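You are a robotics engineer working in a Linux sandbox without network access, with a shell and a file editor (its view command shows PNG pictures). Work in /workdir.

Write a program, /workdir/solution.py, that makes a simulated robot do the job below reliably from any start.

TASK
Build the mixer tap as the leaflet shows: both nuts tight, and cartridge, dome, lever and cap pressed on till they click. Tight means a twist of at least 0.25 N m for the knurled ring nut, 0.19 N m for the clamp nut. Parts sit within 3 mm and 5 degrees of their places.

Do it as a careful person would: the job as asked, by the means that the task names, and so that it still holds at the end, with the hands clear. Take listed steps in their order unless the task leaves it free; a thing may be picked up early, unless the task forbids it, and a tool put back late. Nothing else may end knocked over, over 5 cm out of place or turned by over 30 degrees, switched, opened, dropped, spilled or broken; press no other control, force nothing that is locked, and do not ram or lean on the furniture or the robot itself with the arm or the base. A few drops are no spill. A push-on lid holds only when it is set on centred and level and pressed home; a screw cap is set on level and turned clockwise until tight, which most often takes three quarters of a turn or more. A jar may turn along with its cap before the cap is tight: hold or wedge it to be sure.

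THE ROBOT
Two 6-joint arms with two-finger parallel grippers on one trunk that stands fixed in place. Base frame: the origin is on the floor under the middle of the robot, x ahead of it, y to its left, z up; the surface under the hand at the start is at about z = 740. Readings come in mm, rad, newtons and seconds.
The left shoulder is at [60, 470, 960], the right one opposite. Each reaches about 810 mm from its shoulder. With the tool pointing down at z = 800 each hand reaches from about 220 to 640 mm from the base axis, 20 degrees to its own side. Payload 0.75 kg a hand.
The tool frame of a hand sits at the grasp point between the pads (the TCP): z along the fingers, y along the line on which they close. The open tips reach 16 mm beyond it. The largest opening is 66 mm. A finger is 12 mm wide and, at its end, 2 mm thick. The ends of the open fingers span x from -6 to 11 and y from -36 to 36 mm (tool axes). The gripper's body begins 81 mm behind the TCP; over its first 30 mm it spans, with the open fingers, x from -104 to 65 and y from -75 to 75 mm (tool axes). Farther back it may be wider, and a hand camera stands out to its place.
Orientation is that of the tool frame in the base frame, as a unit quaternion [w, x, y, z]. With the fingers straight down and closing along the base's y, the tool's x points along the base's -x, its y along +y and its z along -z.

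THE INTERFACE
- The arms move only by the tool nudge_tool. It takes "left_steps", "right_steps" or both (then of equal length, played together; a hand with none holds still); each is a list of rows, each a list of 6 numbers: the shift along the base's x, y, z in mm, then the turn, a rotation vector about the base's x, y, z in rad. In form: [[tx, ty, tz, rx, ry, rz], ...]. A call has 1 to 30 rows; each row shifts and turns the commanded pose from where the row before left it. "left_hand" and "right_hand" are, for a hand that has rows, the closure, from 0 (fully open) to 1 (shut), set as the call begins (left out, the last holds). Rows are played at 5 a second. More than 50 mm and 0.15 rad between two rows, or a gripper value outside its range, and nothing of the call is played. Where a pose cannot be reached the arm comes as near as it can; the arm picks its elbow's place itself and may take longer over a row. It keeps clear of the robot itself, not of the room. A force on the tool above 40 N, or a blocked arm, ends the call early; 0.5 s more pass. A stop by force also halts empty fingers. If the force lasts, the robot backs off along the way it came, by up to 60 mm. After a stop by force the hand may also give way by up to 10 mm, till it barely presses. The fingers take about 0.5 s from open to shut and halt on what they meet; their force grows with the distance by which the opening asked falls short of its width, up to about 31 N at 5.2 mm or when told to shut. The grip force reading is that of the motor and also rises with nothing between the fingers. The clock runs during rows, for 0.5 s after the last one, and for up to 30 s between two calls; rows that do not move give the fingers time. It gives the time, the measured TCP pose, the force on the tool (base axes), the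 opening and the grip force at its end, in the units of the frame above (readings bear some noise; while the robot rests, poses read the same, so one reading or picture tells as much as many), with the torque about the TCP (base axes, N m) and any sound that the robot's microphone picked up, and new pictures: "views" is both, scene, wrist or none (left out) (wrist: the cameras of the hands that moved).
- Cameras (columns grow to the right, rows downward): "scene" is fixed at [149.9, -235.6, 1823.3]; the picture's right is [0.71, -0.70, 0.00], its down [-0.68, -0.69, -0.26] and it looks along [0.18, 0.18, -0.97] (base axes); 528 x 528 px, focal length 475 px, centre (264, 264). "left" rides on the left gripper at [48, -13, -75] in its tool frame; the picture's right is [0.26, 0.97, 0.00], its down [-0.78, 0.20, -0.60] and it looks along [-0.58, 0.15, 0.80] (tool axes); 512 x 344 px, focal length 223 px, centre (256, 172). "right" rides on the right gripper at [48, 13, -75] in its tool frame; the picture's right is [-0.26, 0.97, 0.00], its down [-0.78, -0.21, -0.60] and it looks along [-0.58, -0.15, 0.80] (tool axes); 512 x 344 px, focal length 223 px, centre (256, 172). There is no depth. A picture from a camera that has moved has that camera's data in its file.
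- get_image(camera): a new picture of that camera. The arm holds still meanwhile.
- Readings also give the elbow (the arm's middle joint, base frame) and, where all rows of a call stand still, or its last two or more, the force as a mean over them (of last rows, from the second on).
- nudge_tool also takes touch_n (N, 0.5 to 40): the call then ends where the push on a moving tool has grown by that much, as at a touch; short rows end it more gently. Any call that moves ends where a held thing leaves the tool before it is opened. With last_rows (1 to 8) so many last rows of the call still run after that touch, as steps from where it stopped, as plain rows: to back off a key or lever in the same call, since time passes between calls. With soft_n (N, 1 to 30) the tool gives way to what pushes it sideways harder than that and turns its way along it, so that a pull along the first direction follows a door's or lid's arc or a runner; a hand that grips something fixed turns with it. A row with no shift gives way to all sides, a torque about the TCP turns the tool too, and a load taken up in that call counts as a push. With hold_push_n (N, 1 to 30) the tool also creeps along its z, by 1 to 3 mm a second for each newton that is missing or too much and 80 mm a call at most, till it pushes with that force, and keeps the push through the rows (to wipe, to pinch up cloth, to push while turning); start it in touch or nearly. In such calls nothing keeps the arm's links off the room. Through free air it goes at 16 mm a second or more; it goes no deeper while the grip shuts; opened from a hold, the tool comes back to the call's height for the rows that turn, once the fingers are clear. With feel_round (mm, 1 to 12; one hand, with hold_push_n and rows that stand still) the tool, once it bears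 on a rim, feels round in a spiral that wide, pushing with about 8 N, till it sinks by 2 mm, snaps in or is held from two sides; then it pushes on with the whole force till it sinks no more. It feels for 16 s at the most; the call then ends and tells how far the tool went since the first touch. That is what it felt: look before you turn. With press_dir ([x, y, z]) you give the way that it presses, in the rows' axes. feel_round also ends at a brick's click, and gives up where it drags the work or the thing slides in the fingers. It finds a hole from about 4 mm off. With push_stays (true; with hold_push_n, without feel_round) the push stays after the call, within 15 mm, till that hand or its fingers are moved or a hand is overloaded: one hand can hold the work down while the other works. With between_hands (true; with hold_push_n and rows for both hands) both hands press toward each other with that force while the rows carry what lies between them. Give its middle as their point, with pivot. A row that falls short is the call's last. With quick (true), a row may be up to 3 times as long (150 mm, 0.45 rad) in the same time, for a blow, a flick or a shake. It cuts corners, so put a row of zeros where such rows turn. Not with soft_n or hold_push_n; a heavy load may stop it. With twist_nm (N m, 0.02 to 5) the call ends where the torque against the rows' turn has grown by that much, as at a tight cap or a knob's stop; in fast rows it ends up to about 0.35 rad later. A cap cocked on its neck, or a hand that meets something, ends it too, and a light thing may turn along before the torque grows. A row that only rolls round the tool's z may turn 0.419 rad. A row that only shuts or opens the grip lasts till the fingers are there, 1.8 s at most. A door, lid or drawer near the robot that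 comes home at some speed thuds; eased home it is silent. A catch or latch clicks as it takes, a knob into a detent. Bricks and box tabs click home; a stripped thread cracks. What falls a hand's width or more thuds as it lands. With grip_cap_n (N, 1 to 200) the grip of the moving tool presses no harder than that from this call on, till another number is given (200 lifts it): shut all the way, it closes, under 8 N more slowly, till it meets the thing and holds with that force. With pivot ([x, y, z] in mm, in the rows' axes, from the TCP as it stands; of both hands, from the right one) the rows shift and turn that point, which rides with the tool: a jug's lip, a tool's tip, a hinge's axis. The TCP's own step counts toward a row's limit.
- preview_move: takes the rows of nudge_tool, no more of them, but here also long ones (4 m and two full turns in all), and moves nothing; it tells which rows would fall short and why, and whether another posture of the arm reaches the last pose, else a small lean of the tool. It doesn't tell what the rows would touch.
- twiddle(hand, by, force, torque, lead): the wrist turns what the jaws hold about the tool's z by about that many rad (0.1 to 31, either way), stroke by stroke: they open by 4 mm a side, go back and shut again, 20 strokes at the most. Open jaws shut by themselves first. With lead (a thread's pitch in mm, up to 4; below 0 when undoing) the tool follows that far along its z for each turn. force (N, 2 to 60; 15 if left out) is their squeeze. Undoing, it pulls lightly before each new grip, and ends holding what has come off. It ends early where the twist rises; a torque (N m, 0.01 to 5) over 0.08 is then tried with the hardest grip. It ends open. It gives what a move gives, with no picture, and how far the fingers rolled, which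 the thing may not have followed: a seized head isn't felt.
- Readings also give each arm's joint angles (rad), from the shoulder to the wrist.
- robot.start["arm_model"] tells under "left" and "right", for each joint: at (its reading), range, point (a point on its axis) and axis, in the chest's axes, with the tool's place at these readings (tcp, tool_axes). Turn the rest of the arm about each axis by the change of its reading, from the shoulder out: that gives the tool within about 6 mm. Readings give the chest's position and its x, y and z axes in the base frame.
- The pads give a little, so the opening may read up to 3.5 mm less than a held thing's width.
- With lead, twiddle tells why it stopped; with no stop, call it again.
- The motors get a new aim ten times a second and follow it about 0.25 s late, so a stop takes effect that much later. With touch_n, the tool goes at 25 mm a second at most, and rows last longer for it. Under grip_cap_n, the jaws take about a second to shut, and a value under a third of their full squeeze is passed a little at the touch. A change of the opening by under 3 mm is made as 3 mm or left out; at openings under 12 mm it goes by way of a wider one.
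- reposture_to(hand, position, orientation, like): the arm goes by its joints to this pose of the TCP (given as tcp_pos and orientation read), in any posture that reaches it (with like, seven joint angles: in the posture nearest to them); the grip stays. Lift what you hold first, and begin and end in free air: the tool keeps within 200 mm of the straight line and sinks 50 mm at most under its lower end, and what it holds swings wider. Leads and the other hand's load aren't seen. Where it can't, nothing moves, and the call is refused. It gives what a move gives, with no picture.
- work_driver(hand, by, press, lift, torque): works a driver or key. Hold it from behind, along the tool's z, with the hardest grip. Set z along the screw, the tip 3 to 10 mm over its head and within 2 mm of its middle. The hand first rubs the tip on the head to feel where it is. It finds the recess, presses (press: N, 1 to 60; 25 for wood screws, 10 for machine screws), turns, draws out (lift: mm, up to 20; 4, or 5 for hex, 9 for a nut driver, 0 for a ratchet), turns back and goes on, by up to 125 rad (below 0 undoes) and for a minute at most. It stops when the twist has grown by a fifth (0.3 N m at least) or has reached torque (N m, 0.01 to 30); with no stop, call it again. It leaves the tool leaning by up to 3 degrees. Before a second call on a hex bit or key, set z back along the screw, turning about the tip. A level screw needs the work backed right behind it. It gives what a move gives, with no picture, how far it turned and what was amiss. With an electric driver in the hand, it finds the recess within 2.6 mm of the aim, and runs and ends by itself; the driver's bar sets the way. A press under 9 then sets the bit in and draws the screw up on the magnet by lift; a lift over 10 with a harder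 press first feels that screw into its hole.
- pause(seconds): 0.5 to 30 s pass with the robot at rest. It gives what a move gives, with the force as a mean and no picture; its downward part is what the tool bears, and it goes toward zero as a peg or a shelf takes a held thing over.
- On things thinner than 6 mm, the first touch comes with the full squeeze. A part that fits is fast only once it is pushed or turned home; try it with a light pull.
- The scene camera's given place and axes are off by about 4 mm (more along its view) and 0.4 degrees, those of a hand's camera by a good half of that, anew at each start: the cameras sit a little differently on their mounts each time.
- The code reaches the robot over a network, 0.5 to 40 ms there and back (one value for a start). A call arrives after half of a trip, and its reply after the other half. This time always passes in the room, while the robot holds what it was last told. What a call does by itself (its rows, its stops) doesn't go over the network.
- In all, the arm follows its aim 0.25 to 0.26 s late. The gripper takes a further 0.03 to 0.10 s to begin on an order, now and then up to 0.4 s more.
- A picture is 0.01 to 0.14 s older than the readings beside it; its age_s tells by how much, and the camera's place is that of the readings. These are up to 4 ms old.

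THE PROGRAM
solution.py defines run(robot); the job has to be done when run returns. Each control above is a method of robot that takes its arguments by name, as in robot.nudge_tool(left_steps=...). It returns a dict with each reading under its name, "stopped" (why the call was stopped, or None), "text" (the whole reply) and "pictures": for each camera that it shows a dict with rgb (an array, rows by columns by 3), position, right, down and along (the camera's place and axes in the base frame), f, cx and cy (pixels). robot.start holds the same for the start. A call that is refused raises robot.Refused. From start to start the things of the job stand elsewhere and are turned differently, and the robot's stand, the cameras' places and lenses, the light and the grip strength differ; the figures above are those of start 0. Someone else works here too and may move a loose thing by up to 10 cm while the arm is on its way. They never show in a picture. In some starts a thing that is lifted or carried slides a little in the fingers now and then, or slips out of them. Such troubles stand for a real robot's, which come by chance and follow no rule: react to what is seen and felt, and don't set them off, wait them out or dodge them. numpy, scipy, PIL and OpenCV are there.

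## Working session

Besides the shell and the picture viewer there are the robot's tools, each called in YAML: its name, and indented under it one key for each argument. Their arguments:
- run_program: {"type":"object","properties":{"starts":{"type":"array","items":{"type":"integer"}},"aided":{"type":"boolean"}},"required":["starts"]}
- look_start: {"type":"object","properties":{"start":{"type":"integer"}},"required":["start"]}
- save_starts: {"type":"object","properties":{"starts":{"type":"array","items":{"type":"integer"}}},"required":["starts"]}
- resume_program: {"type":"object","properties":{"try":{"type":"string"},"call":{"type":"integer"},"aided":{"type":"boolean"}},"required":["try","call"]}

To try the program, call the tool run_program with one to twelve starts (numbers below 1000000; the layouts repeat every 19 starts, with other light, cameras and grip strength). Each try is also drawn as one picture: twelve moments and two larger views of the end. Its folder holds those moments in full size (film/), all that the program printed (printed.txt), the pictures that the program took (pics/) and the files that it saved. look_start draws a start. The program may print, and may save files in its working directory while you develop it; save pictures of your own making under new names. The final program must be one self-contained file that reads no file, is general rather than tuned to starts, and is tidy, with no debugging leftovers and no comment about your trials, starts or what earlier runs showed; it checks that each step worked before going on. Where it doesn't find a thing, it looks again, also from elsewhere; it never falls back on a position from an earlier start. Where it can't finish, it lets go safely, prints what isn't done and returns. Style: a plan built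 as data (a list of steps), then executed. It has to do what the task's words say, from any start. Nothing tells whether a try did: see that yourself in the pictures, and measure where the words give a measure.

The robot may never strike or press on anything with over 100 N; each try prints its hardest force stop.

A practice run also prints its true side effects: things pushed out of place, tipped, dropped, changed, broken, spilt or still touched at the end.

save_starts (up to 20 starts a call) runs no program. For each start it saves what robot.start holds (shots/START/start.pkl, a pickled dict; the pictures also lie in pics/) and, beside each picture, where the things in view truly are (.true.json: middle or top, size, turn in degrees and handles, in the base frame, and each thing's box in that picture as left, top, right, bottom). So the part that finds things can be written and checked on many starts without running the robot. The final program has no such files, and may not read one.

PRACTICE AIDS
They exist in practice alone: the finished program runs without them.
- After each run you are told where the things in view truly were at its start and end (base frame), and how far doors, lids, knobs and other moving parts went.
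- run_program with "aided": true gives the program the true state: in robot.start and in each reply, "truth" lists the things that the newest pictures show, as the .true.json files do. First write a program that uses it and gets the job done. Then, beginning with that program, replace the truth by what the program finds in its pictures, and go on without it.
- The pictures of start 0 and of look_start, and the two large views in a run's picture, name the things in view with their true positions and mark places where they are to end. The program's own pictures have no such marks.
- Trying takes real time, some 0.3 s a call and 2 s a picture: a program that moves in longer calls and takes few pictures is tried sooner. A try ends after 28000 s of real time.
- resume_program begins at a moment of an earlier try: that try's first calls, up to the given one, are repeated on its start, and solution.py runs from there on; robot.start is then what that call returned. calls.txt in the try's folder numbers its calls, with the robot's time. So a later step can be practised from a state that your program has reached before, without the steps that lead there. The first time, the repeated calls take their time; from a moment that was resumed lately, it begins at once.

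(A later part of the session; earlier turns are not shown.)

```bash
cd /workdir; sed -n 1,290p src/l_build.py
```

```text
# ---------------------------------------------------------------- building the tap

@dataclass(eq=False)
class Step:
    """One step of the plan. Heights are those of the part's foot over the body's foot (mm)."""
    title: str
    action: object
    part: str = None
    entry: float = 0    # where it first meets the tap
    catch: float = 0    # how far it goes without force
    seat: float = 0     # where it belongs


def assembled(fittings):
    return functools.reduce(lambda tap, step: joined(tap, step.part, step.seat), fittings, SHAPES["body"])


class Fitter(Bench):
    PITCH = 1.5                 # of both nuts' threads (mm)
    ENOUGH, TIGHT = 0.3, 0.45   # the least twist that a nut must be felt to take, and the twist aimed at (N m)
    HOVER = 18                  # how far over the tap a part is brought
    # How choosy to be about a pick, from most to least: slack in its cost, margin to other things, reach to spare.
    DEMANDS = ((11, 4, 8), (50, 4, 8), (50, 1, 1))

    def __init__(self, robot, plan):
        super().__init__(robot)
        self.fittings, self.fitted = [step for step in plan if step.entry], []
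        self.finished = assembled(self.fittings)
        self.turned, self.drag = 0, 0.2

    def seat(self, height):
        return self.body.pose @ Pose(Z * height)

    def fitting(self, name):
        return next(step for step in self.fittings if step.part == name)

    def attach(self, step, thing):
        self.loose.remove(thing)
        self.fittings.remove(step)
        self.fitted.append(step)
        self.body.shape = assembled(self.fitted)

    # ---- getting a part to where it can be taken to the tap

    def look_at_all(self, _):
        self.find_board()
        self.survey([step.part for step in self.fittings])

    def mounts(self, step):
        """For each arm and kind of grasp that suits for putting a part on the tap: the cost, and the best grasp of that kind."""
        options = {}
        for arm, (kind, variants) in itertools.product(self.arms, grasps(step.part).items()):
            for grasp in variants if kind[0] == 0 and abs(kind[1]) <= 35 else ():
                high, low = (self.seat(height) @ grasp.tool for height in (step.entry + self.HOVER, max(step.catch, 50)))
                poses = [high, low] + [self.hooked(high)] * (step.action is Fitter.drop_on)
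                if arm.spare(high) > 12 and all(map(arm.reaches, poses)) and clears(self.fixed, low, 66):
                    droop = abs(grasp.tool.R[1, 1]) * abs(SHAPES[step.part].centre[0]) / 3
                    poor_view = max(0, grasp.lean) / 2 + 10 * max(0, -grasp.tool.R[0, 0]) * (step.part == "lever")
                    cost = abs(grasp.lean) + abs(math.degrees(arm.angles(high)[5])) / 30 + droop + poor_view
                    if cost < options.get((arm, kind), [np.inf])[0]:
                        options[arm, kind] = cost, grasp
        if not options:
            raise Trouble("the tap is out of reach")
        return options

    def ready(self, thing, relief, mounts, spare):
        """The picks, with their whole cost, by which a part can go straight from where it stands onto the tap."""
        if angle(thing.pose.z, Z) < 3 or angle(thing.pose.z, Z) < 15 and lies_flat(thing):
            for (arm, kind), (extra, _) in mounts.items():
                for cost, _, grasp in self.picks(arm, thing, relief, [kind], spare):
                    yield cost + extra, arm, grasp

    def later(self, thing, margin):
        """The relief around a part as it will be when the tap is complete."""
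        return self.relief(thing, margin).plus([Thing("tap", self.finished, self.body.pose)], margin)

    def shifts(self, thing, stances_, relief, good, margin, spare):
        """Ways to set a part down in one of the stances, at a place that is `good`: part, arm, grasp, tool, pose."""
        picks = [pick for arm in self.arms for pick in self.picks(arm, thing, self.relief(thing, margin), grasps(thing.name), spare)]
        return ((thing, *way) for stance in stances_ for way in self.ways_down(thing, picks, stance, relief, good))

    def first_shifts(self, thing, relief, good):
        """Ways to begin a series of shifts that brings a part to a `good` place, those of the shortest series first."""
        every = [(0, arm, variants[0]) for arm in self.arms for variants in grasps(thing.name).values()]
        tilt, stances_ = angle(thing.pose.z, Z), ["upright"]
        for _ in range(3):
            useful = {(arm, grasp.kind) for stance in stances_
                      for arm, grasp, *_ in self.ways_down(thing, every, stance, relief, good, rooms=[2], most=250)}
            stances_ = list(stances(thing.name))[:1 if tilt < 15 else 4 if tilt > 120 else 2 + (thing.name in POINTED)]

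            def good(there, useful=useful):
                return any(any(self.picks(arm, there, relief, [kind], 18)) for arm, kind in useful)

            for _, margin, spare in self.DEMANDS[1:]:
                yield from self.shifts(thing, stances_, relief, good, margin, spare)

    def moves(self, step, things, around):
        """What could be done next for a step, best first: part, arm, grasp and, unless it is ready, how to set it down."""
        options = self.mounts(step)
        least = max(17, min(cost for cost, _ in options.values()))
        for caution in (5, 0):
            reliefs = {thing: around(thing, 7 - caution).widened(caution) for thing in things}
            for slack, margin, spare in self.DEMANDS:
                mounts = {key: option for key, option in options.items() if option[0] < least + slack}
                picks = [(*pick, thing) for thing in things for pick in self.ready(thing, around(thing, margin), mounts, spare)]
                yield from ((thing, arm, grasp) for _, arm, grasp, thing in sorted(picks, key=lambda pick: pick[0]))
                aims = {thing: lambda there, relief=relief: any(self.ready(there, relief, mounts, 18)) for thing, relief in reliefs.items()}
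                for thing in things:
                    yield from self.shifts(thing, ["upright"], reliefs[thing], aims[thing], margin, spare)
            for thing in things:
                yield from self.first_shifts(thing, reliefs[thing], aims[thing])

    def prepare(self, step, around):
        """Shifts a part till it is ready to be fitted, given the relief `around` it. Returns the pick: arm, part, grasp."""
        for _ in range(8):
            things = [thing for thing in self.loose if thing.name == step.part] or [self.search(step.part)]
            if not (move := next(self.moves(step, things, around), None)):
                self.lose(things[0], things[0].centre)
                raise Trouble(f"there is no way to take hold of the {step.part}")
            thing, arm, grasp, *way_down = move
            if not way_down:
                return arm, thing, grasp
            if self.pick(arm, thing, grasp):
                self.set_down(arm, *way_down)
        raise Trouble(f"the {step.part} could not be set ready")

    def stand_up(self, step):
        if any(thing.name == step.part and angle(thing.pose.z, Z) > 10 for thing in self.loose):
            self.prepare(self.fitting(step.part), self.later)

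    def make_room(self, step):
        """Moves the parts that the spout would put out of reach."""
        way = Relief(self.board.pose).plus([Thing(step.part, SHAPES[step.part], self.seat(0))], 75)
        for thing in list(self.loose):
            if thing.name != step.part and way.at(thing.centre) > TABLE_Z:
                self.prepare(self.fitting(thing.name), self.later)

    # ---- looking at what is on the tap

    def find_on_tap(self, step, pictures):
        """Seeks a part anywhere along the tap, level or askew. Returns its pose in the body's frame, or None."""
        shape, options = SHAPES[step.part], []
        tap = Thing("body", assembled(other for other in self.fitted if other.part != step.part), self.body.pose)
        if step.part in POINTED:
            turns = [about(Z, yaw) for yaw in sorted(np.arange(-180, 180, 2.5), key=abs)]
        else:
            turns = [np.eye(3)] + [about(about(Z, yaw) @ X, tilt) for yaw in range(0, 360, 30) for tilt in (14, 28)]
        heights = np.arange(step.seat, max(step.entry + 9, step.seat + 1), 2.5)
        poses = [self.seat(height) @ Pose(R[:, 2] * [7, 7, 0], R) for height in heights for R in turns]
        for k in [0, *np.argsort(-sharpness(shape, poses, pictures, 2.0))[:5]]:
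            thing, level = Thing(step.part, shape, poses[k]), not k or step.part in POINTED
            share = fit(thing, pictures, (1, 1, 1, 1, 1, 5) if level else (2, 2, 2, 4, 4, 4), (5, 4, 3, 2), [tap])
            options.append((share + 0.05 * (not k), thing))
        share, thing = max(options, key=lambda option: option[0])
        NOTE("on tap?", step.part, share, self.body.pose.inv(thing.pose.p), angle(thing.pose.z, Z), bearing((self.body.pose.inv @ thing.pose).R[:, 0]), pic=(pictures[0], [thing, tap]))
        return self.body.pose.inv @ thing.pose if share > (0.5 if step.part in COLOURS else 0.4) else None

    def fell_on(self, step):
        """Whether a part that left the fingers over the tap has slid to its place. If it hangs higher, it counts as loose."""
        place = self.last_seen.get(step.part)
        if place is None or norm((place - self.body.pose.p)[:2]) > 60:
            return False
        pose = self.find_on_tap(step, self.find_body())
        if pose is None:
            return False
        del self.last_seen[step.part]
        self.loose.append(Thing(step.part, SHAPES[step.part], self.body.pose @ pose))
        if step.action is not Fitter.drop_on and (pose.p[2] > step.catch + 3.5 or angle(pose.z, Z) > 8):
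            return False
        self.attach(step, self.loose[-1])
        return True

    # ---- putting a part on

    def bring(self, step):
        """Fetches a part and holds it over the tap. Returns the arm, and the tool's pose for each height of the part."""
        for _ in range(4):
            arm, thing, grasp = self.prepare(step, self.relief)
            if self.pick(arm, thing, grasp):
                break
        else:
            raise Trouble(f"the {step.part} could not be picked up")
        load = arm.load
        spin = self.mounts(step)[arm, grasp.kind][1].tool @ grasp.tool.inv

        def at(height):
            return self.seat(height) @ spin @ load.pose.inv

        for again in (False, True):
            self.travel(arm, arm.drawn_in(at(step.entry + self.HOVER), 3))
            picture = arm.look()
            self.see_load(arm, picture)
            if self.see_body([picture]) or again:
                break
            self.find_body()
        if not arm.reaches(at(step.entry + 7), 1):
            raise Trouble(f"the {step.part} sits askew in the fingers")
        arm.move(at(step.entry + 7), 5)
        arm.settle(at(step.entry + 7), 0.7, load.pose.p, height=0.25)
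        NOTE("over", arm.hand, grasp.kind, slant(arm.pose), where(self, arm))
        return arm, at

    def height(self, arm):
        """Of the foot of the part in the hand."""
        if not self.holds(arm):
            raise Trouble(f"the {arm.load.thing.name} has slipped out of the {arm.hand} hand")
        return self.body.pose.inv(arm.pose(arm.load.pose.p))[2]

    @staticmethod
    def bear_down(arm, goal, force, tip):
        command = arm.bearing_on(goal, -Z * force, tip)
        arm.send(list(np.linspace(arm.command, command, 4)[1:]) + [command] * 2)

    def lead_down(self, arm, at, goal):
        """Lowers the part in the hand onto the tap; where it catches, bears on it and feels round. Returns the height reached."""
        tip = arm.load.pose.p
        while self.height(arm) > goal + 2.5 and not self.clicked:
            before = self.height(arm)
            arm.follow(arm.line(at(max(goal - 2, before - 11)), 3), free=False)
            NOTE("lower", where(self, arm), arm.force)
            for force, first, last in ((9, 1, 3), (12, 2, 4), (15, 3, 6), (20, 1, 4)):
                if self.height(arm) < max(goal + 2.5, before - 4) or self.clicked:
                    break
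                self.bear_down(arm, at(self.height(arm)), force, tip)
                if self.height(arm) > max(goal + 2.5, before - 4) and not self.clicked:
                    arm.wiggle(first, last, tip)
                NOTE("wiggle", force, where(self, arm), arm.force)
            if self.height(arm) > max(goal + 2.5, before - 4):
                break
        return self.height(arm)

    def leave_on(self, arm, step):
        """Lets go of a part on the tap and lifts the hand clear of it."""
        thing, rise = arm.load.thing, step.entry + self.HOVER - self.height(arm)
        self.let_go(arm, arm.drawn_in(arm.pose.shifted(Z * rise), 3))
        return thing

    def outward(self, tool):
        """The way from the tap's axis to a tool that holds a ring by its wall."""
        return tool.R[:, 1] * np.sign((tool.p - self.body.pose.p) @ tool.R[:, 1])

    def hooked(self, tool):
        """That tool, tipped so that the ring's far side hangs low."""
        return tool.turned(about(np.cross(self.outward(tool), Z), 10), tool(Z * TIP)).shifted(self.outward(tool) * 1.2)

    def drop_on(self, step):
        """The soft seal is held by its wall, hooked over the tube and let fall; the next ring takes it along if it hangs."""
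        arm, at = self.bring(step)
        thing, aside = arm.load.thing, self.outward(at(0)) * 3
        high, low = (self.hooked(at(height)) for height in (step.entry + 13, step.catch))
        arm.move(high, 4)
        arm.settle(high, 0.7, arm.load.pose.p, height=0.25)
        arm.follow(arm.line(low, 2.5), free=False)
        NOTE("hooked", where(self, arm), arm.force)
        arm.load = None
        self.lose(thing, self.body.pose.p)
        arm.follow(arm.line(low.shifted(aside), 2), free=False, closure=1 - 11 / 66)
        arm.send([arm.command] * 2)
        arm.follow(arm.line(high.shifted(aside + Z * 5), 5))
        arm.open(66)
        if not self.fell_on(step):
            raise Trouble("the seal has fallen off the tap")

    def slip_on(self, step):
        """Leads a part down as far as the hand can follow, and lets it slide the rest."""
        arm, at = self.bring(step)
        relief = self.fixed.plus([self.body])
        goal = next(height for height in np.arange(step.catch, step.entry + 9)
                    if clears(relief, at(height).shifted(Z * 1.5), arm.load.grasp.pinch.opening))
        if self.lead_down(arm, at, goal) > goal + 3:
            raise Trouble(f"the {step.part} does not go on")
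        self.attach(step, self.leave_on(arm, step))

    def point(self, step):
        """Swivels the spout or the lever, by its far end, till it points to the front."""
        for _ in range(4):
            pose = self.find_on_tap(step, self.find_body())
            if pose is None:
                raise Trouble(f"the {step.part} is not seen on the tap")
            yaw = bearing(pose.R[:, 0])
            if abs(yaw) < 1.5:
                return
            tools = [self.seat(step.seat) @ Pose(R=about(Z, k)) @ HANDLES[step.part] for k in steps(yaw, 0, 2)]
            arm = self.nearest(tools[0].p)
            if not all(arm.reaches(tool, 3) for tool in tools):
                raise Trouble(f"the {step.part} points out of reach")
            self.travel(arm, arm.drawn_in(backed(tools[0], 42)))
            self.approach(arm, tools[0])
```

```bash
cd /workdir; sed -n 291,530p src/l_build.py; cat src/c_models.py src/h_space.py
```

```text
            arm.shut()
            arm.follow([arm.angles(tool) for tool in tools], free=False)
            arm.settle(tools[-1], 1.0, Z * 8, 3, height=0.1)
            NOTE("pointed", arm.opening, arm.pose.p - tools[-1].p, arm.force)
            self.back_off(arm)
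        raise Trouble(f"the {step.part} does not stay pointing to the front")

    @staticmethod
    def back_off(arm):
        arm.relax()
        arm.open(66)
        arm.move(arm.drawn_in(arm.pose.shifted(Z * 50), 3), 8)

    # ---- the parts that click

    @property
    def clicked(self):
        return any(arm.clicked for arm in self.arms)

    def press_on(self, step):
        """Leads a part on and presses it, through the grip, till it clicks."""
        arm, at = self.bring(step)
        if self.lead_down(arm, at, step.catch) > step.catch + 4 and not self.clicked:
            raise Trouble(f"the {step.part} does not go on")
        for force in range(8, 33, 6):
            if not self.clicked:
                self.bear_down(arm, at(max(self.height(arm) - 1, step.seat)), force, arm.load.pose.p)
                NOTE("press", force, where(self, arm), arm.force)
        self.attach(step, self.leave_on(arm, step))

    def press_home(self, step):
        """If a part has not clicked yet, presses on its top with the finger tips."""
        if self.clicked:
            return
        if step.part in POINTED:
            self.point(step)
        else:
            self.find_body()
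        top, arm = TOPS[step.part], self.nearest(self.body.pose.p)
        tools = (Pose(self.seat(step.seat).p) @ top.tool(arm.azimuth(self.body.pose.p), lean) for lean in range(0, 60, 5))
        tool = next(tool for tool in tools if arm.reaches(tool.shifted(Z * 30), 10))
        self.travel(arm, tool.shifted(Z * 30))
        arm.open(top.width)
        self.approach(arm, tool.shifted(Z * (step.catch - step.seat + 3)))
        for force in range(9, 34, 6):
            if not self.clicked:
                self.bear_down(arm, tool, force, Z * TIP)
                NOTE("top press", force, arm.pose.p - tool.p, arm.force)
        arm.relax()
        arm.move(tool.shifted(Z * 30), 8)
        arm.open(66)
        if not self.clicked:
            raise Trouble(f"the {step.part} does not click")

    # ---- the nuts

    def start_nut(self, step):
        """Sets a nut on its thread and, bearing on it, gives it a first turn."""
        arm, at = self.bring(step)
        if self.lead_down(arm, at, step.catch) > step.catch + 8:
            raise Trouble(f"the {step.part} does not go on")
        turns = self.turns(arm, at(step.catch - 3), range(0, -181, -6))
        if turns:
            arm.follow([arm.angles(pose) for pose in turns], free=False, twist_nm=0.35)
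        NOTE("started", len(turns) * 6, where(self, arm), arm.force)
        if self.height(arm) > step.catch + 3.5:
            raise Trouble(f"the {step.part} does not reach its thread")
        self.attach(step, self.leave_on(arm, step))
        self.turned = len(turns) * 6

    def turns(self, arm, tool, degrees):
        """A tool's pose turned about the tap by each of the angles, for as long as the arm can follow."""
        poses = []
        for pose in (tool.turned(about(Z, k), self.body.pose.p) for k in degrees):
            jump = poses and abs(arm.angles(pose) - arm.angles(poses[-1])).max() > 1
            if jump or not (arm.reaches(pose, 10) and clears(self.fixed, pose, 66)):
                break
            poses.append(pose)
        return poses

    def stroke(self, step, arm):
        """The tool's poses, 6 degrees apart, for a long clockwise stroke on a nut."""
        height, options = max(step.seat, step.catch - self.turned / 360 * self.PITCH), []
        for lean in range(0, 36, 5):
            tool = Pose(self.seat(height + 1.5).p) @ PINCHES[step.part][0].tool(arm.azimuth(self.body.pose.p), lean)
            poses = self.turns(arm, tool, range(0, 145, 6))[::-1] + self.turns(arm, tool, range(0, -145, -6))[1:]
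            options.append((min(len(poses), 19) - lean / 10, poses))
        poses = max(options, key=lambda option: option[0])[1]
        if len(poses) < 5:
            raise Trouble("the tap is out of reach")
        return poses

    def tighten(self, step):
        """Turns a nut stroke by stroke till it is tight."""
        self.find_body()
        arm, expected = self.nearest(self.body.pose.p), (step.catch - step.seat) / self.PITCH * 360
        poses = self.stroke(step, arm)
        self.travel(arm, arm.drawn_in(poses[len(poses) // 2].shifted(Z * 50)))
        self.see_body([arm.look()])
        poses = self.stroke(step, arm)
        self.approach(arm, poses[len(poses) // 2])
        while self.turned < 2 * expected:
            poses = self.stroke(step, arm)
            now = min(range(len(poses)), key=lambda k: poses[k].gap(arm.pose)[1])
            arm.go([arm.angles(pose) for pose in poses[now::-2] + poses[:1]])
            arm.settle(poses[0], 0.9, Z * 12, 4)
            arm.shut()
            if abs(arm.opening - PINCHES[step.part][0].width) > 3.5:
                raise Trouble(f"the fingers closed to {arm.opening:.0f} mm on the {step.part}")
            if self.turn_nut(arm, [arm.angles(pose) for pose in poses]):
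                self.back_off(arm)
                if self.turned < 0.55 * expected:
                    raise Trouble(f"the {step.part} jams on its thread")
                return
            arm.relax()
            arm.open(66)
            self.see_body([arm.look()])
        raise Trouble(f"the {step.part} does not get tight")

    def twist(self, arm):
        """The twist on a nut, from the torque reading and from how far the springy wrist lags."""
        lag = (arm.command - arm.q - arm.play.lead(arm.q, 1))[5]
        return (arm.torque[2] - self.drag + lag * Play.STIFFNESS[5] / 1000 / -arm.pose.z[2]) / 2

    def turn_nut(self, arm, path):
        """Turns the nut in the fingers along a path; from where it resists, in small steps. Returns whether it is tight."""
        k, last, twists = 0, len(path) - 1, [0]
        while k < last and max(twists) < self.ENOUGH:
            if arm.follow(path[k + 1:], free=False, twist_nm=0.25):
                k, twists = max(k, min(range(last + 1), key=lambda k: abs(path[k][5] - arm.q[5]))), [0]
                while k < last and len(twists) < 4 and max(twists) < self.TIGHT:
                    k += 1
                    arm.follow(list(np.linspace(path[k - 1], path[k], 3)[1:]) + [path[k]], free=False)
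                    twists.append(self.twist(arm))
                    NOTE("careful", self.turned + k * 6, "twist", twists[-1], arm.torque[2], arm.force)
            else:
                k, self.drag = last, np.clip(arm.torque[2], 0.1, 0.3)
                NOTE("turn", self.turned + k * 6, "slant", slant(arm.pose), "twist", self.twist(arm), arm.torque[2], arm.force)
        self.turned += 6 * k
        return max(twists) >= self.ENOUGH

    # ---- the run of a step, mishaps, and the end

    def do(self, step, again):
        if again:
            self.recover()
        if step.entry:
            if not again:
                self.turned = 0
                for arm in self.arms:
                    arm.clicked = False
            if self.fell_on(step):
                return
        step.action(self, step)

    def recover(self):
        """Frees the hands: puts down what they hold, and draws them back."""
        for arm in self.arms:
            arm.relax()
            if arm.load and self.holds(arm):
                self.put_aside(arm)
                continue
            if arm.load:
                self.lose(arm.load.thing, arm.pose.p)
                arm.load = None
            arm.open(min(66, arm.opening + 12))
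            if arm.pose.p[2] < 950:
                arm.follow(arm.line(arm.drawn_in(arm.pose.shifted(Z * 45), 3), 8))
            arm.open(66)

    def put_aside(self, arm):
        thing = arm.load.thing
        thing.pose = arm.pose @ arm.load.pose
        for stance in stances(thing.name):
            for _, _, tool, rest in self.ways_down(thing, [(0, arm, arm.load.grasp)], stance, self.relief(thing, 7), lambda there: True):
                return self.set_down(arm, tool, rest)
        raise Trouble(f"there is no room for the {thing.name}")

    def stand_back(self, _):
        for arm in self.arms:
            self.park(arm)


# ---------------------------------------------------------------- the plan

PLAN = [
    Step("find the parts", Fitter.look_at_all),
    Step("stand the cartridge up, so that it cannot roll", Fitter.stand_up, "cartridge"),
    Step("fit the base seal", Fitter.drop_on, "base seal", entry=128, catch=122, seat=14),
    Step("fit the base ring", Fitter.slip_on, "base ring", entry=128, catch=19, seat=19),
    Step("fit the lower slide ring", Fitter.slip_on, "slide ring", entry=128, catch=31, seat=31),
    Step("make room for the spout", Fitter.make_room, "spout"),
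    Step("fit the spout", Fitter.slip_on, "spout", entry=128, catch=38, seat=38),
    Step("fit the upper slide ring", Fitter.slip_on, "slide ring", entry=128, catch=94, seat=94),
    Step("start the ring nut", Fitter.start_nut, "ring nut", entry=128, catch=105.5, seat=101),
    Step("point the spout to the front", Fitter.point, "spout", seat=38),
    Step("tighten the ring nut", Fitter.tighten, "ring nut", catch=105.5, seat=101),
    Step("set the cartridge in", Fitter.press_on, "cartridge", entry=128, catch=107.5, seat=97.3),
    Step("click the cartridge home", Fitter.press_home, "cartridge", catch=107.5, seat=97.3),
    Step("start the clamp nut", Fitter.start_nut, "clamp nut", entry=166, catch=120.5, seat=116),
    Step("tighten the clamp nut", Fitter.tighten, "clamp nut", catch=120.5, seat=116),
    Step("fit the limiter ring", Fitter.slip_on, "limiter ring", entry=166, catch=137, seat=137),
    Step("set the dome on", Fitter.press_on, "dome", entry=166, catch=115, seat=114),
    Step("click the dome home", Fitter.press_home, "dome", catch=115, seat=114),
    Step("set the lever on", Fitter.press_on, "lever", entry=166, catch=153.3, seat=152),
    Step("click the lever home", Fitter.press_home, "lever", catch=153.3, seat=152),
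    Step("set the cap on", Fitter.press_on, "cap", entry=179, catch=175, seat=174),
    Step("click the cap home", Fitter.press_home, "cap", catch=175, seat=174),
    Step("take the hands away", Fitter.stand_back),
]
GIVE_UP = Step("free the hands", Fitter.stand_back)
ATTEMPTS = 4


def attempt(fitter, step, first=0):
    """Tries a step a few times. Returns whether it worked."""
    for count in range(first, ATTEMPTS):
        try:
            fitter.do(step, again=count > 0)
            return True
        except Trouble as trouble:
            print(f"{step.title}: {trouble}")
            NOTE("TROUBLE", trouble)
    return False


def carry_out(fitter, plan):
    for number, step in enumerate(plan):
        NOTE("STEP", step.title, mark=(fitter, PLAN.index(step)))
        if not attempt(fitter, step):
            attempt(fitter, GIVE_UP, first=1)
            print("not done:", "; ".join(step.title for step in plan[number:]))
            return
    print("the tap is built")


def run(robot):
    carry_out(Fitter(robot, PLAN), PLAN)


# ---------------------------------------------------------------- the board and the tap's parts
# Each part's frame has its origin in the middle of its foot and z up, as it sits on the tap.

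TABLE_Z, BOARD_Z = 740.0, 756.0
SLAB = Block((-105, -340, -16), (105, 340, 0))
RAILS = [Block((x - 34, y + dy - 3.5, 0), (x + 34, y + dy + 3.5, 7))
         for x, y in ((-50, 125), (-50, 210), (50, 210)) for dy in (-12, 12)]
RESTS = [Block((46, -325, 0), (78, -293, 21)), Block((-81, -301, 0), (-55, -283, 14))]
BOARD = Shape(frame(SLAB, DARK, 2.5, 8) + sum((frame(b, WOOD, 0.5) for b in RAILS + RESTS), []), [SLAB] + RAILS + RESTS)
PLATE = Block((-60, -75, 0), (60, 75, 14))
PIPE = np.array([(-27, 0, 27.5), (-202, 0, 50.3)])

SHAPES = {
    "body": Shape(frame(PLATE, BRIGHT, 1.0, 5, CREASE, False) + flanks((0, 0, 16), (0, 0, 100), 22, BRASS)
                  + rim(17.7, 127.6, IN, TOP, ANY, CREASE) + rim(20.2, 127.6, OUT, TOP, BRASS),
                  [PLATE, Tube(0, 22, 14, 97), Tube(17.7, 22, 97, 112), Tube(17.7, 20.2, 112, 128)], (0, 0, 20)),
    "base seal": Shape(rim(28, 5, OUT, TOP, DARK, radius=0.8) + rim(28, 0, OUT, FOOT, DARK, radius=0.8)
                       + rim(23, 5, IN, TOP, DARK, radius=1.2) + rim(23, 0, IN, FOOT, DARK, radius=1.2),
                       [Tube(23, 28, 0, 5)], (0, 0, 2.5)),
    "base ring": Shape(rim(22.7, 12, IN, TOP, METAL, CREASE) + rim(29.5, 10, OUT, TOP, METAL, CREASE),
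                       [Tube(22.7, 29.5, 0, 10), Tube(22.7, 27, 10, 12)], (0, 0, 5.5)),
    "slide ring": Shape(rim(27.5, 7, OUT, TOP, BRIGHT) + rim(27.4, 0.2, OUT, FOOT, BRIGHT)
                        + rim(23, 6.7, IN, TOP, BRIGHT) + rim(23.1, 0.8, IN, FOOT, BRIGHT),
                        [Tube(23, 27.5, 0, 7)], (0, 0, 3.5)),
    "spout": Shape(rim(22.6, 55.5, IN, TOP, METAL, CREASE) + rim(28, 55.7, OUT, TOP, METAL, CREASE)
                   + faint(rim(28, 0, OUT, FOOT, ANY, CREASE) + rim(22.6, 0, IN, FOOT, ANY, CREASE))
                   + flanks((0, 0, 2), (0, 0, 54), 23, METAL) + flanks(*PIPE, 9.5, METAL)
                   + posed(rim(11.3, 0, OUT, TOP, METAL), Pose(PIPE[1], swing(Z, PIPE[1] - PIPE[0])))
                   + flanks((-186, 0, 36), (-186, 0, 22), 10, ANY),
                   [Tube(22.6, 28, 0, 56), rod(*PIPE, 11.5), rod((-186, 0, 46), (-186, 0, 21), 11.5)], (-60, 0, 33)),
    "ring nut": Shape(rim(23, 11.7, IN, TOP, METAL, CREASE) + rim(27.9, 11.7, OUT, TOP, METAL, CREASE),
                      [Tube(23, 27.9, 0, 12)], (0, 0, 6)),
    "cartridge": Shape(flanks((0, 0, 2), (0, 0, 36), 17.5, BLUE) + rim(17.5, 0.5, OUT, FOOT, BLUE, radius=1)
                       + rim(17.5, 36.8, OUT, TOP, BLUE, radius=1) + rim(12, 49.7, OUT, TOP, BRIGHT, radius=1)
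                       + flanks((0, 0, 40), (0, 0, 49), 12, BRIGHT)
                       + flanks((0, 0, 53), (0, 0, 67), 4.4, BRASS) + rim(4.4, 68.5, OUT, TOP, BRASS),
                       [Tube(0, 17.5, 0, 38), Tube(0, 12, 38, 50.5), Tube(0, 4.4, 50.5, 69)], (0, 0, 24)),
    "clamp nut": Shape(rim(24.7, 20.3, OUT, TOP, BRASS, CREASE, 1) + rim(12.3, 21, IN, TOP, BRASS, CREASE)
                       + rim(24.5, 0.3, OUT, FOOT, BRASS, CREASE) + rim(21, 0, IN, FOOT, BRASS, CREASE),
                       [Tube(21, 24.5, 0, 18), Tube(12.3, 24.5, 18, 21)], (0, 0, 13)),
    "limiter ring": Shape(rim(16, 8, OUT, TOP, RED) + rim(15.7, 0, OUT, FOOT, RED)
                          + rim(12.3, 8, IN, TOP, RED) + rim(12.7, 0.6, IN, FOOT, RED), [Tube(12.4, 16, 0, 8)], (0, 0, 4)),
    "dome": Shape(rim(16.4, 32, IN, TOP, METAL, CREASE) + rim(28, 24.8, OUT, TOP, METAL, CREASE)
                  + faint(rim(28, 0, OUT, FOOT, ANY, CREASE) + rim(25, 0, IN, FOOT, ANY, CREASE)),
                  [Tube(25, 28, 0, 25), Tube(16.4, 25, 25, 28), Tube(16.4, 20, 28, 32)], (0, 0, 17)),
    "lever": Shape(rim(21.9, 19.5, OUT, TOP, METAL, CREASE) + rim(7.8, 25.7, OUT, TOP, ANY, CREASE)
                   + faint(rim(22, 0, OUT, FOOT, ANY, CREASE))
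                   + line((-25, 9, 19.6), (-108, 9, 19.6), Y, Z, METAL, CREASE)
                   + line((-25, -9, 19.6), (-108, -9, 19.6), -Y, Z, METAL, CREASE)
                   + line((-110, -8, 19.6), (-110, 8, 19.6), -X, Z, METAL, CREASE),
                   [Tube(0, 22, 0, 20), Tube(0, 7.8, 20, 27), Block((-110, -9, 14), (-20, 9, 20))], (-16, 0, 12)),
    "cap": Shape(rim(12.1, 10.2, OUT, TOP, DARK, radius=1) + rim(12, 0, OUT, FOOT, DARK)
                 + rim(8.6, 0, IN, FOOT, ANY, CREASE) + flanks((0, 0, 1), (0, 0, 9), 12, DARK),
                 [Tube(8.6, 12, 0, 7), Tube(0, 12, 7, 10.5)], (0, 0, 6)),
}
POINTED = ("spout", "lever")      # the other parts are round
EITHER_WAY_UP = ("base seal", "slide ring", "ring nut", "limiter ring")


def joined(tap, name, height):
    """The shape of the tap with one more part on it. Of the added edges only those of coloured parts are relied on."""
    shape, seat = SHAPES[name], Pose(Z * height)
    coloured = shape.wires[abs(norm(shape.wires[:, 12:15]) - 1) < 0.01]
    return Shape([tap.wires] + posed([coloured], seat), tap.solids + [Placed(shape, seat)], tap.centre)


# ---------------------------------------------------------------- the workplace as a map of heights

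LOW, HIGH = np.array([-260.0, -480.0]), np.array([260.0, 480.0])    # the mapped area, in the board's frame


class Relief:
    """The height of what stands at each place on and around the board."""

    CELL = 2.0
    SIZE = ((HIGH - LOW) / CELL).astype(int)

    def __init__(self, board, heights=None):
        self.board, self.scale = board, np.float32(np.c_[board.R.T[:2, :2], board.inv.p[:2] - LOW] / self.CELL)
        self.heights = np.full(self.SIZE, TABLE_Z, np.float32) if heights is None else heights

    def cells(self, points):
        """The numbers of the cells under points."""
        rows, columns = (np.clip(points[..., 0] * a + points[..., 1] * b + c, 0, size - 1).astype(np.int32)
                         for (a, b, c), size in zip(self.scale, self.SIZE))
        return rows * np.int32(self.SIZE[1]) + columns

    def places(self):
        """The middle of each cell, at its height."""
        local = LOW + (grid(*map(np.arange, self.SIZE)) + 0.5) * self.CELL
        return np.c_[self.board(np.c_[local, 0 * local[:, 0]])[:, :2], self.heights.ravel()].reshape(*self.SIZE, 3)

    def at(self, points):
        return self.heights.take(self.cells(points))

    def plus(self, things, margin=0):
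        """This relief with things added, each made wider by the margin."""
        tops = np.zeros_like(self.heights)
        for thing in things:
            points = thing.pose(thing.shape.surface(1.5))
            np.maximum.at(tops.reshape(-1), self.cells(points), np.float32(points[:, 2]))
        return Relief(self.board, np.maximum(self.heights, widened(tops, margin)))

    def widened(self, margin):
        return Relief(self.board, widened(self.heights, margin))

    def lift(self, points):
        """By how much a body's points would have to rise to be clear of it."""
        return (self.at(points) - points[..., 2]).max(-1)


def widened(image, margin):
    """An image's high values spread by a margin (mm), or its low ones if that is negative."""
    size = 2 * round(abs(margin) / Relief.CELL) + 1
    disc = cv2.getStructuringElement(cv2.MORPH_ELLIPSE, (size, size))
    return (cv2.dilate if margin > 0 else cv2.erode)(image, disc, borderValue=0)


def bare_ground(board):
    ground = Relief(board)
    local = board.inv(Relief(board).places)[..., :2]
    for block in BOARD.solids:
        ground.heights[np.all((local > block.low[:2]) & (local < block.high[:2]), -1)] = BOARD_Z + block.high[2]
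    return ground


def come_to_rest(shape, centres, axes, ground, strides=(14, 14, 14, 14, 7, 7, 3.5, 2, 1)):
    """Tips a shape, from each of the axes, till its centre of mass lies lowest at each of the places. Returns poses."""
    points = (shape.surface(min(shape.radius / 6, 10)) - shape.centre).astype(np.float32)
    centres, axes = np.float32(np.multiply(centres, [1, 1, 0])), np.array(axes, np.float32)
    ways = [ground.board.R @ about(Z, yaw) @ X for yaw in range(0, 360, 45)]
    heights = ground.lift(points @ axes.swapaxes(1, 2) + centres[:, None])
    busy = np.arange(len(axes))
    for k, stride in enumerate(strides):
        tried = np.array([about(way, stride) for way in ways], np.float32)[:, None] @ axes[busy]
        lifts = np.array([ground.lift(points @ each.swapaxes(1, 2) + centres[busy, None]) for each in tried])
        best, each = lifts.argmin(0), np.arange(len(busy))
        lower = lifts[best, each] < heights[busy] - 0.02
        axes[busy[lower]], heights[busy[lower]] = tried[best, each][lower], lifts[best, each][lower]
        busy = busy[lower] if strides[k + 1:k + 2] == (stride,) else np.arange(len(axes))
    return [Pose(centre + Z * height - R @ shape.centre, R) for centre, height, R in zip(centres, heights, axes)]


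@functools.cache
def stances(name):
    """The ways in which a part can lie on a flat top (z = 0), as poses with its centre of mass over the origin."""
    shape, flat = SHAPES[name], Relief(Pose(), np.zeros(Relief.SIZE, np.float32))
    axes = [np.eye(3), about(X, 90), about(X, -90), about(X, 180)]
    poses = come_to_rest(shape, np.zeros((4, 3)), axes, flat, (4, 4, 4, 4, 2, 2, 1, 1, 0.5, 0.5) * (name in POINTED))
    return dict(zip(("upright", "on its side", "on its other side", "upside down"), poses))
```

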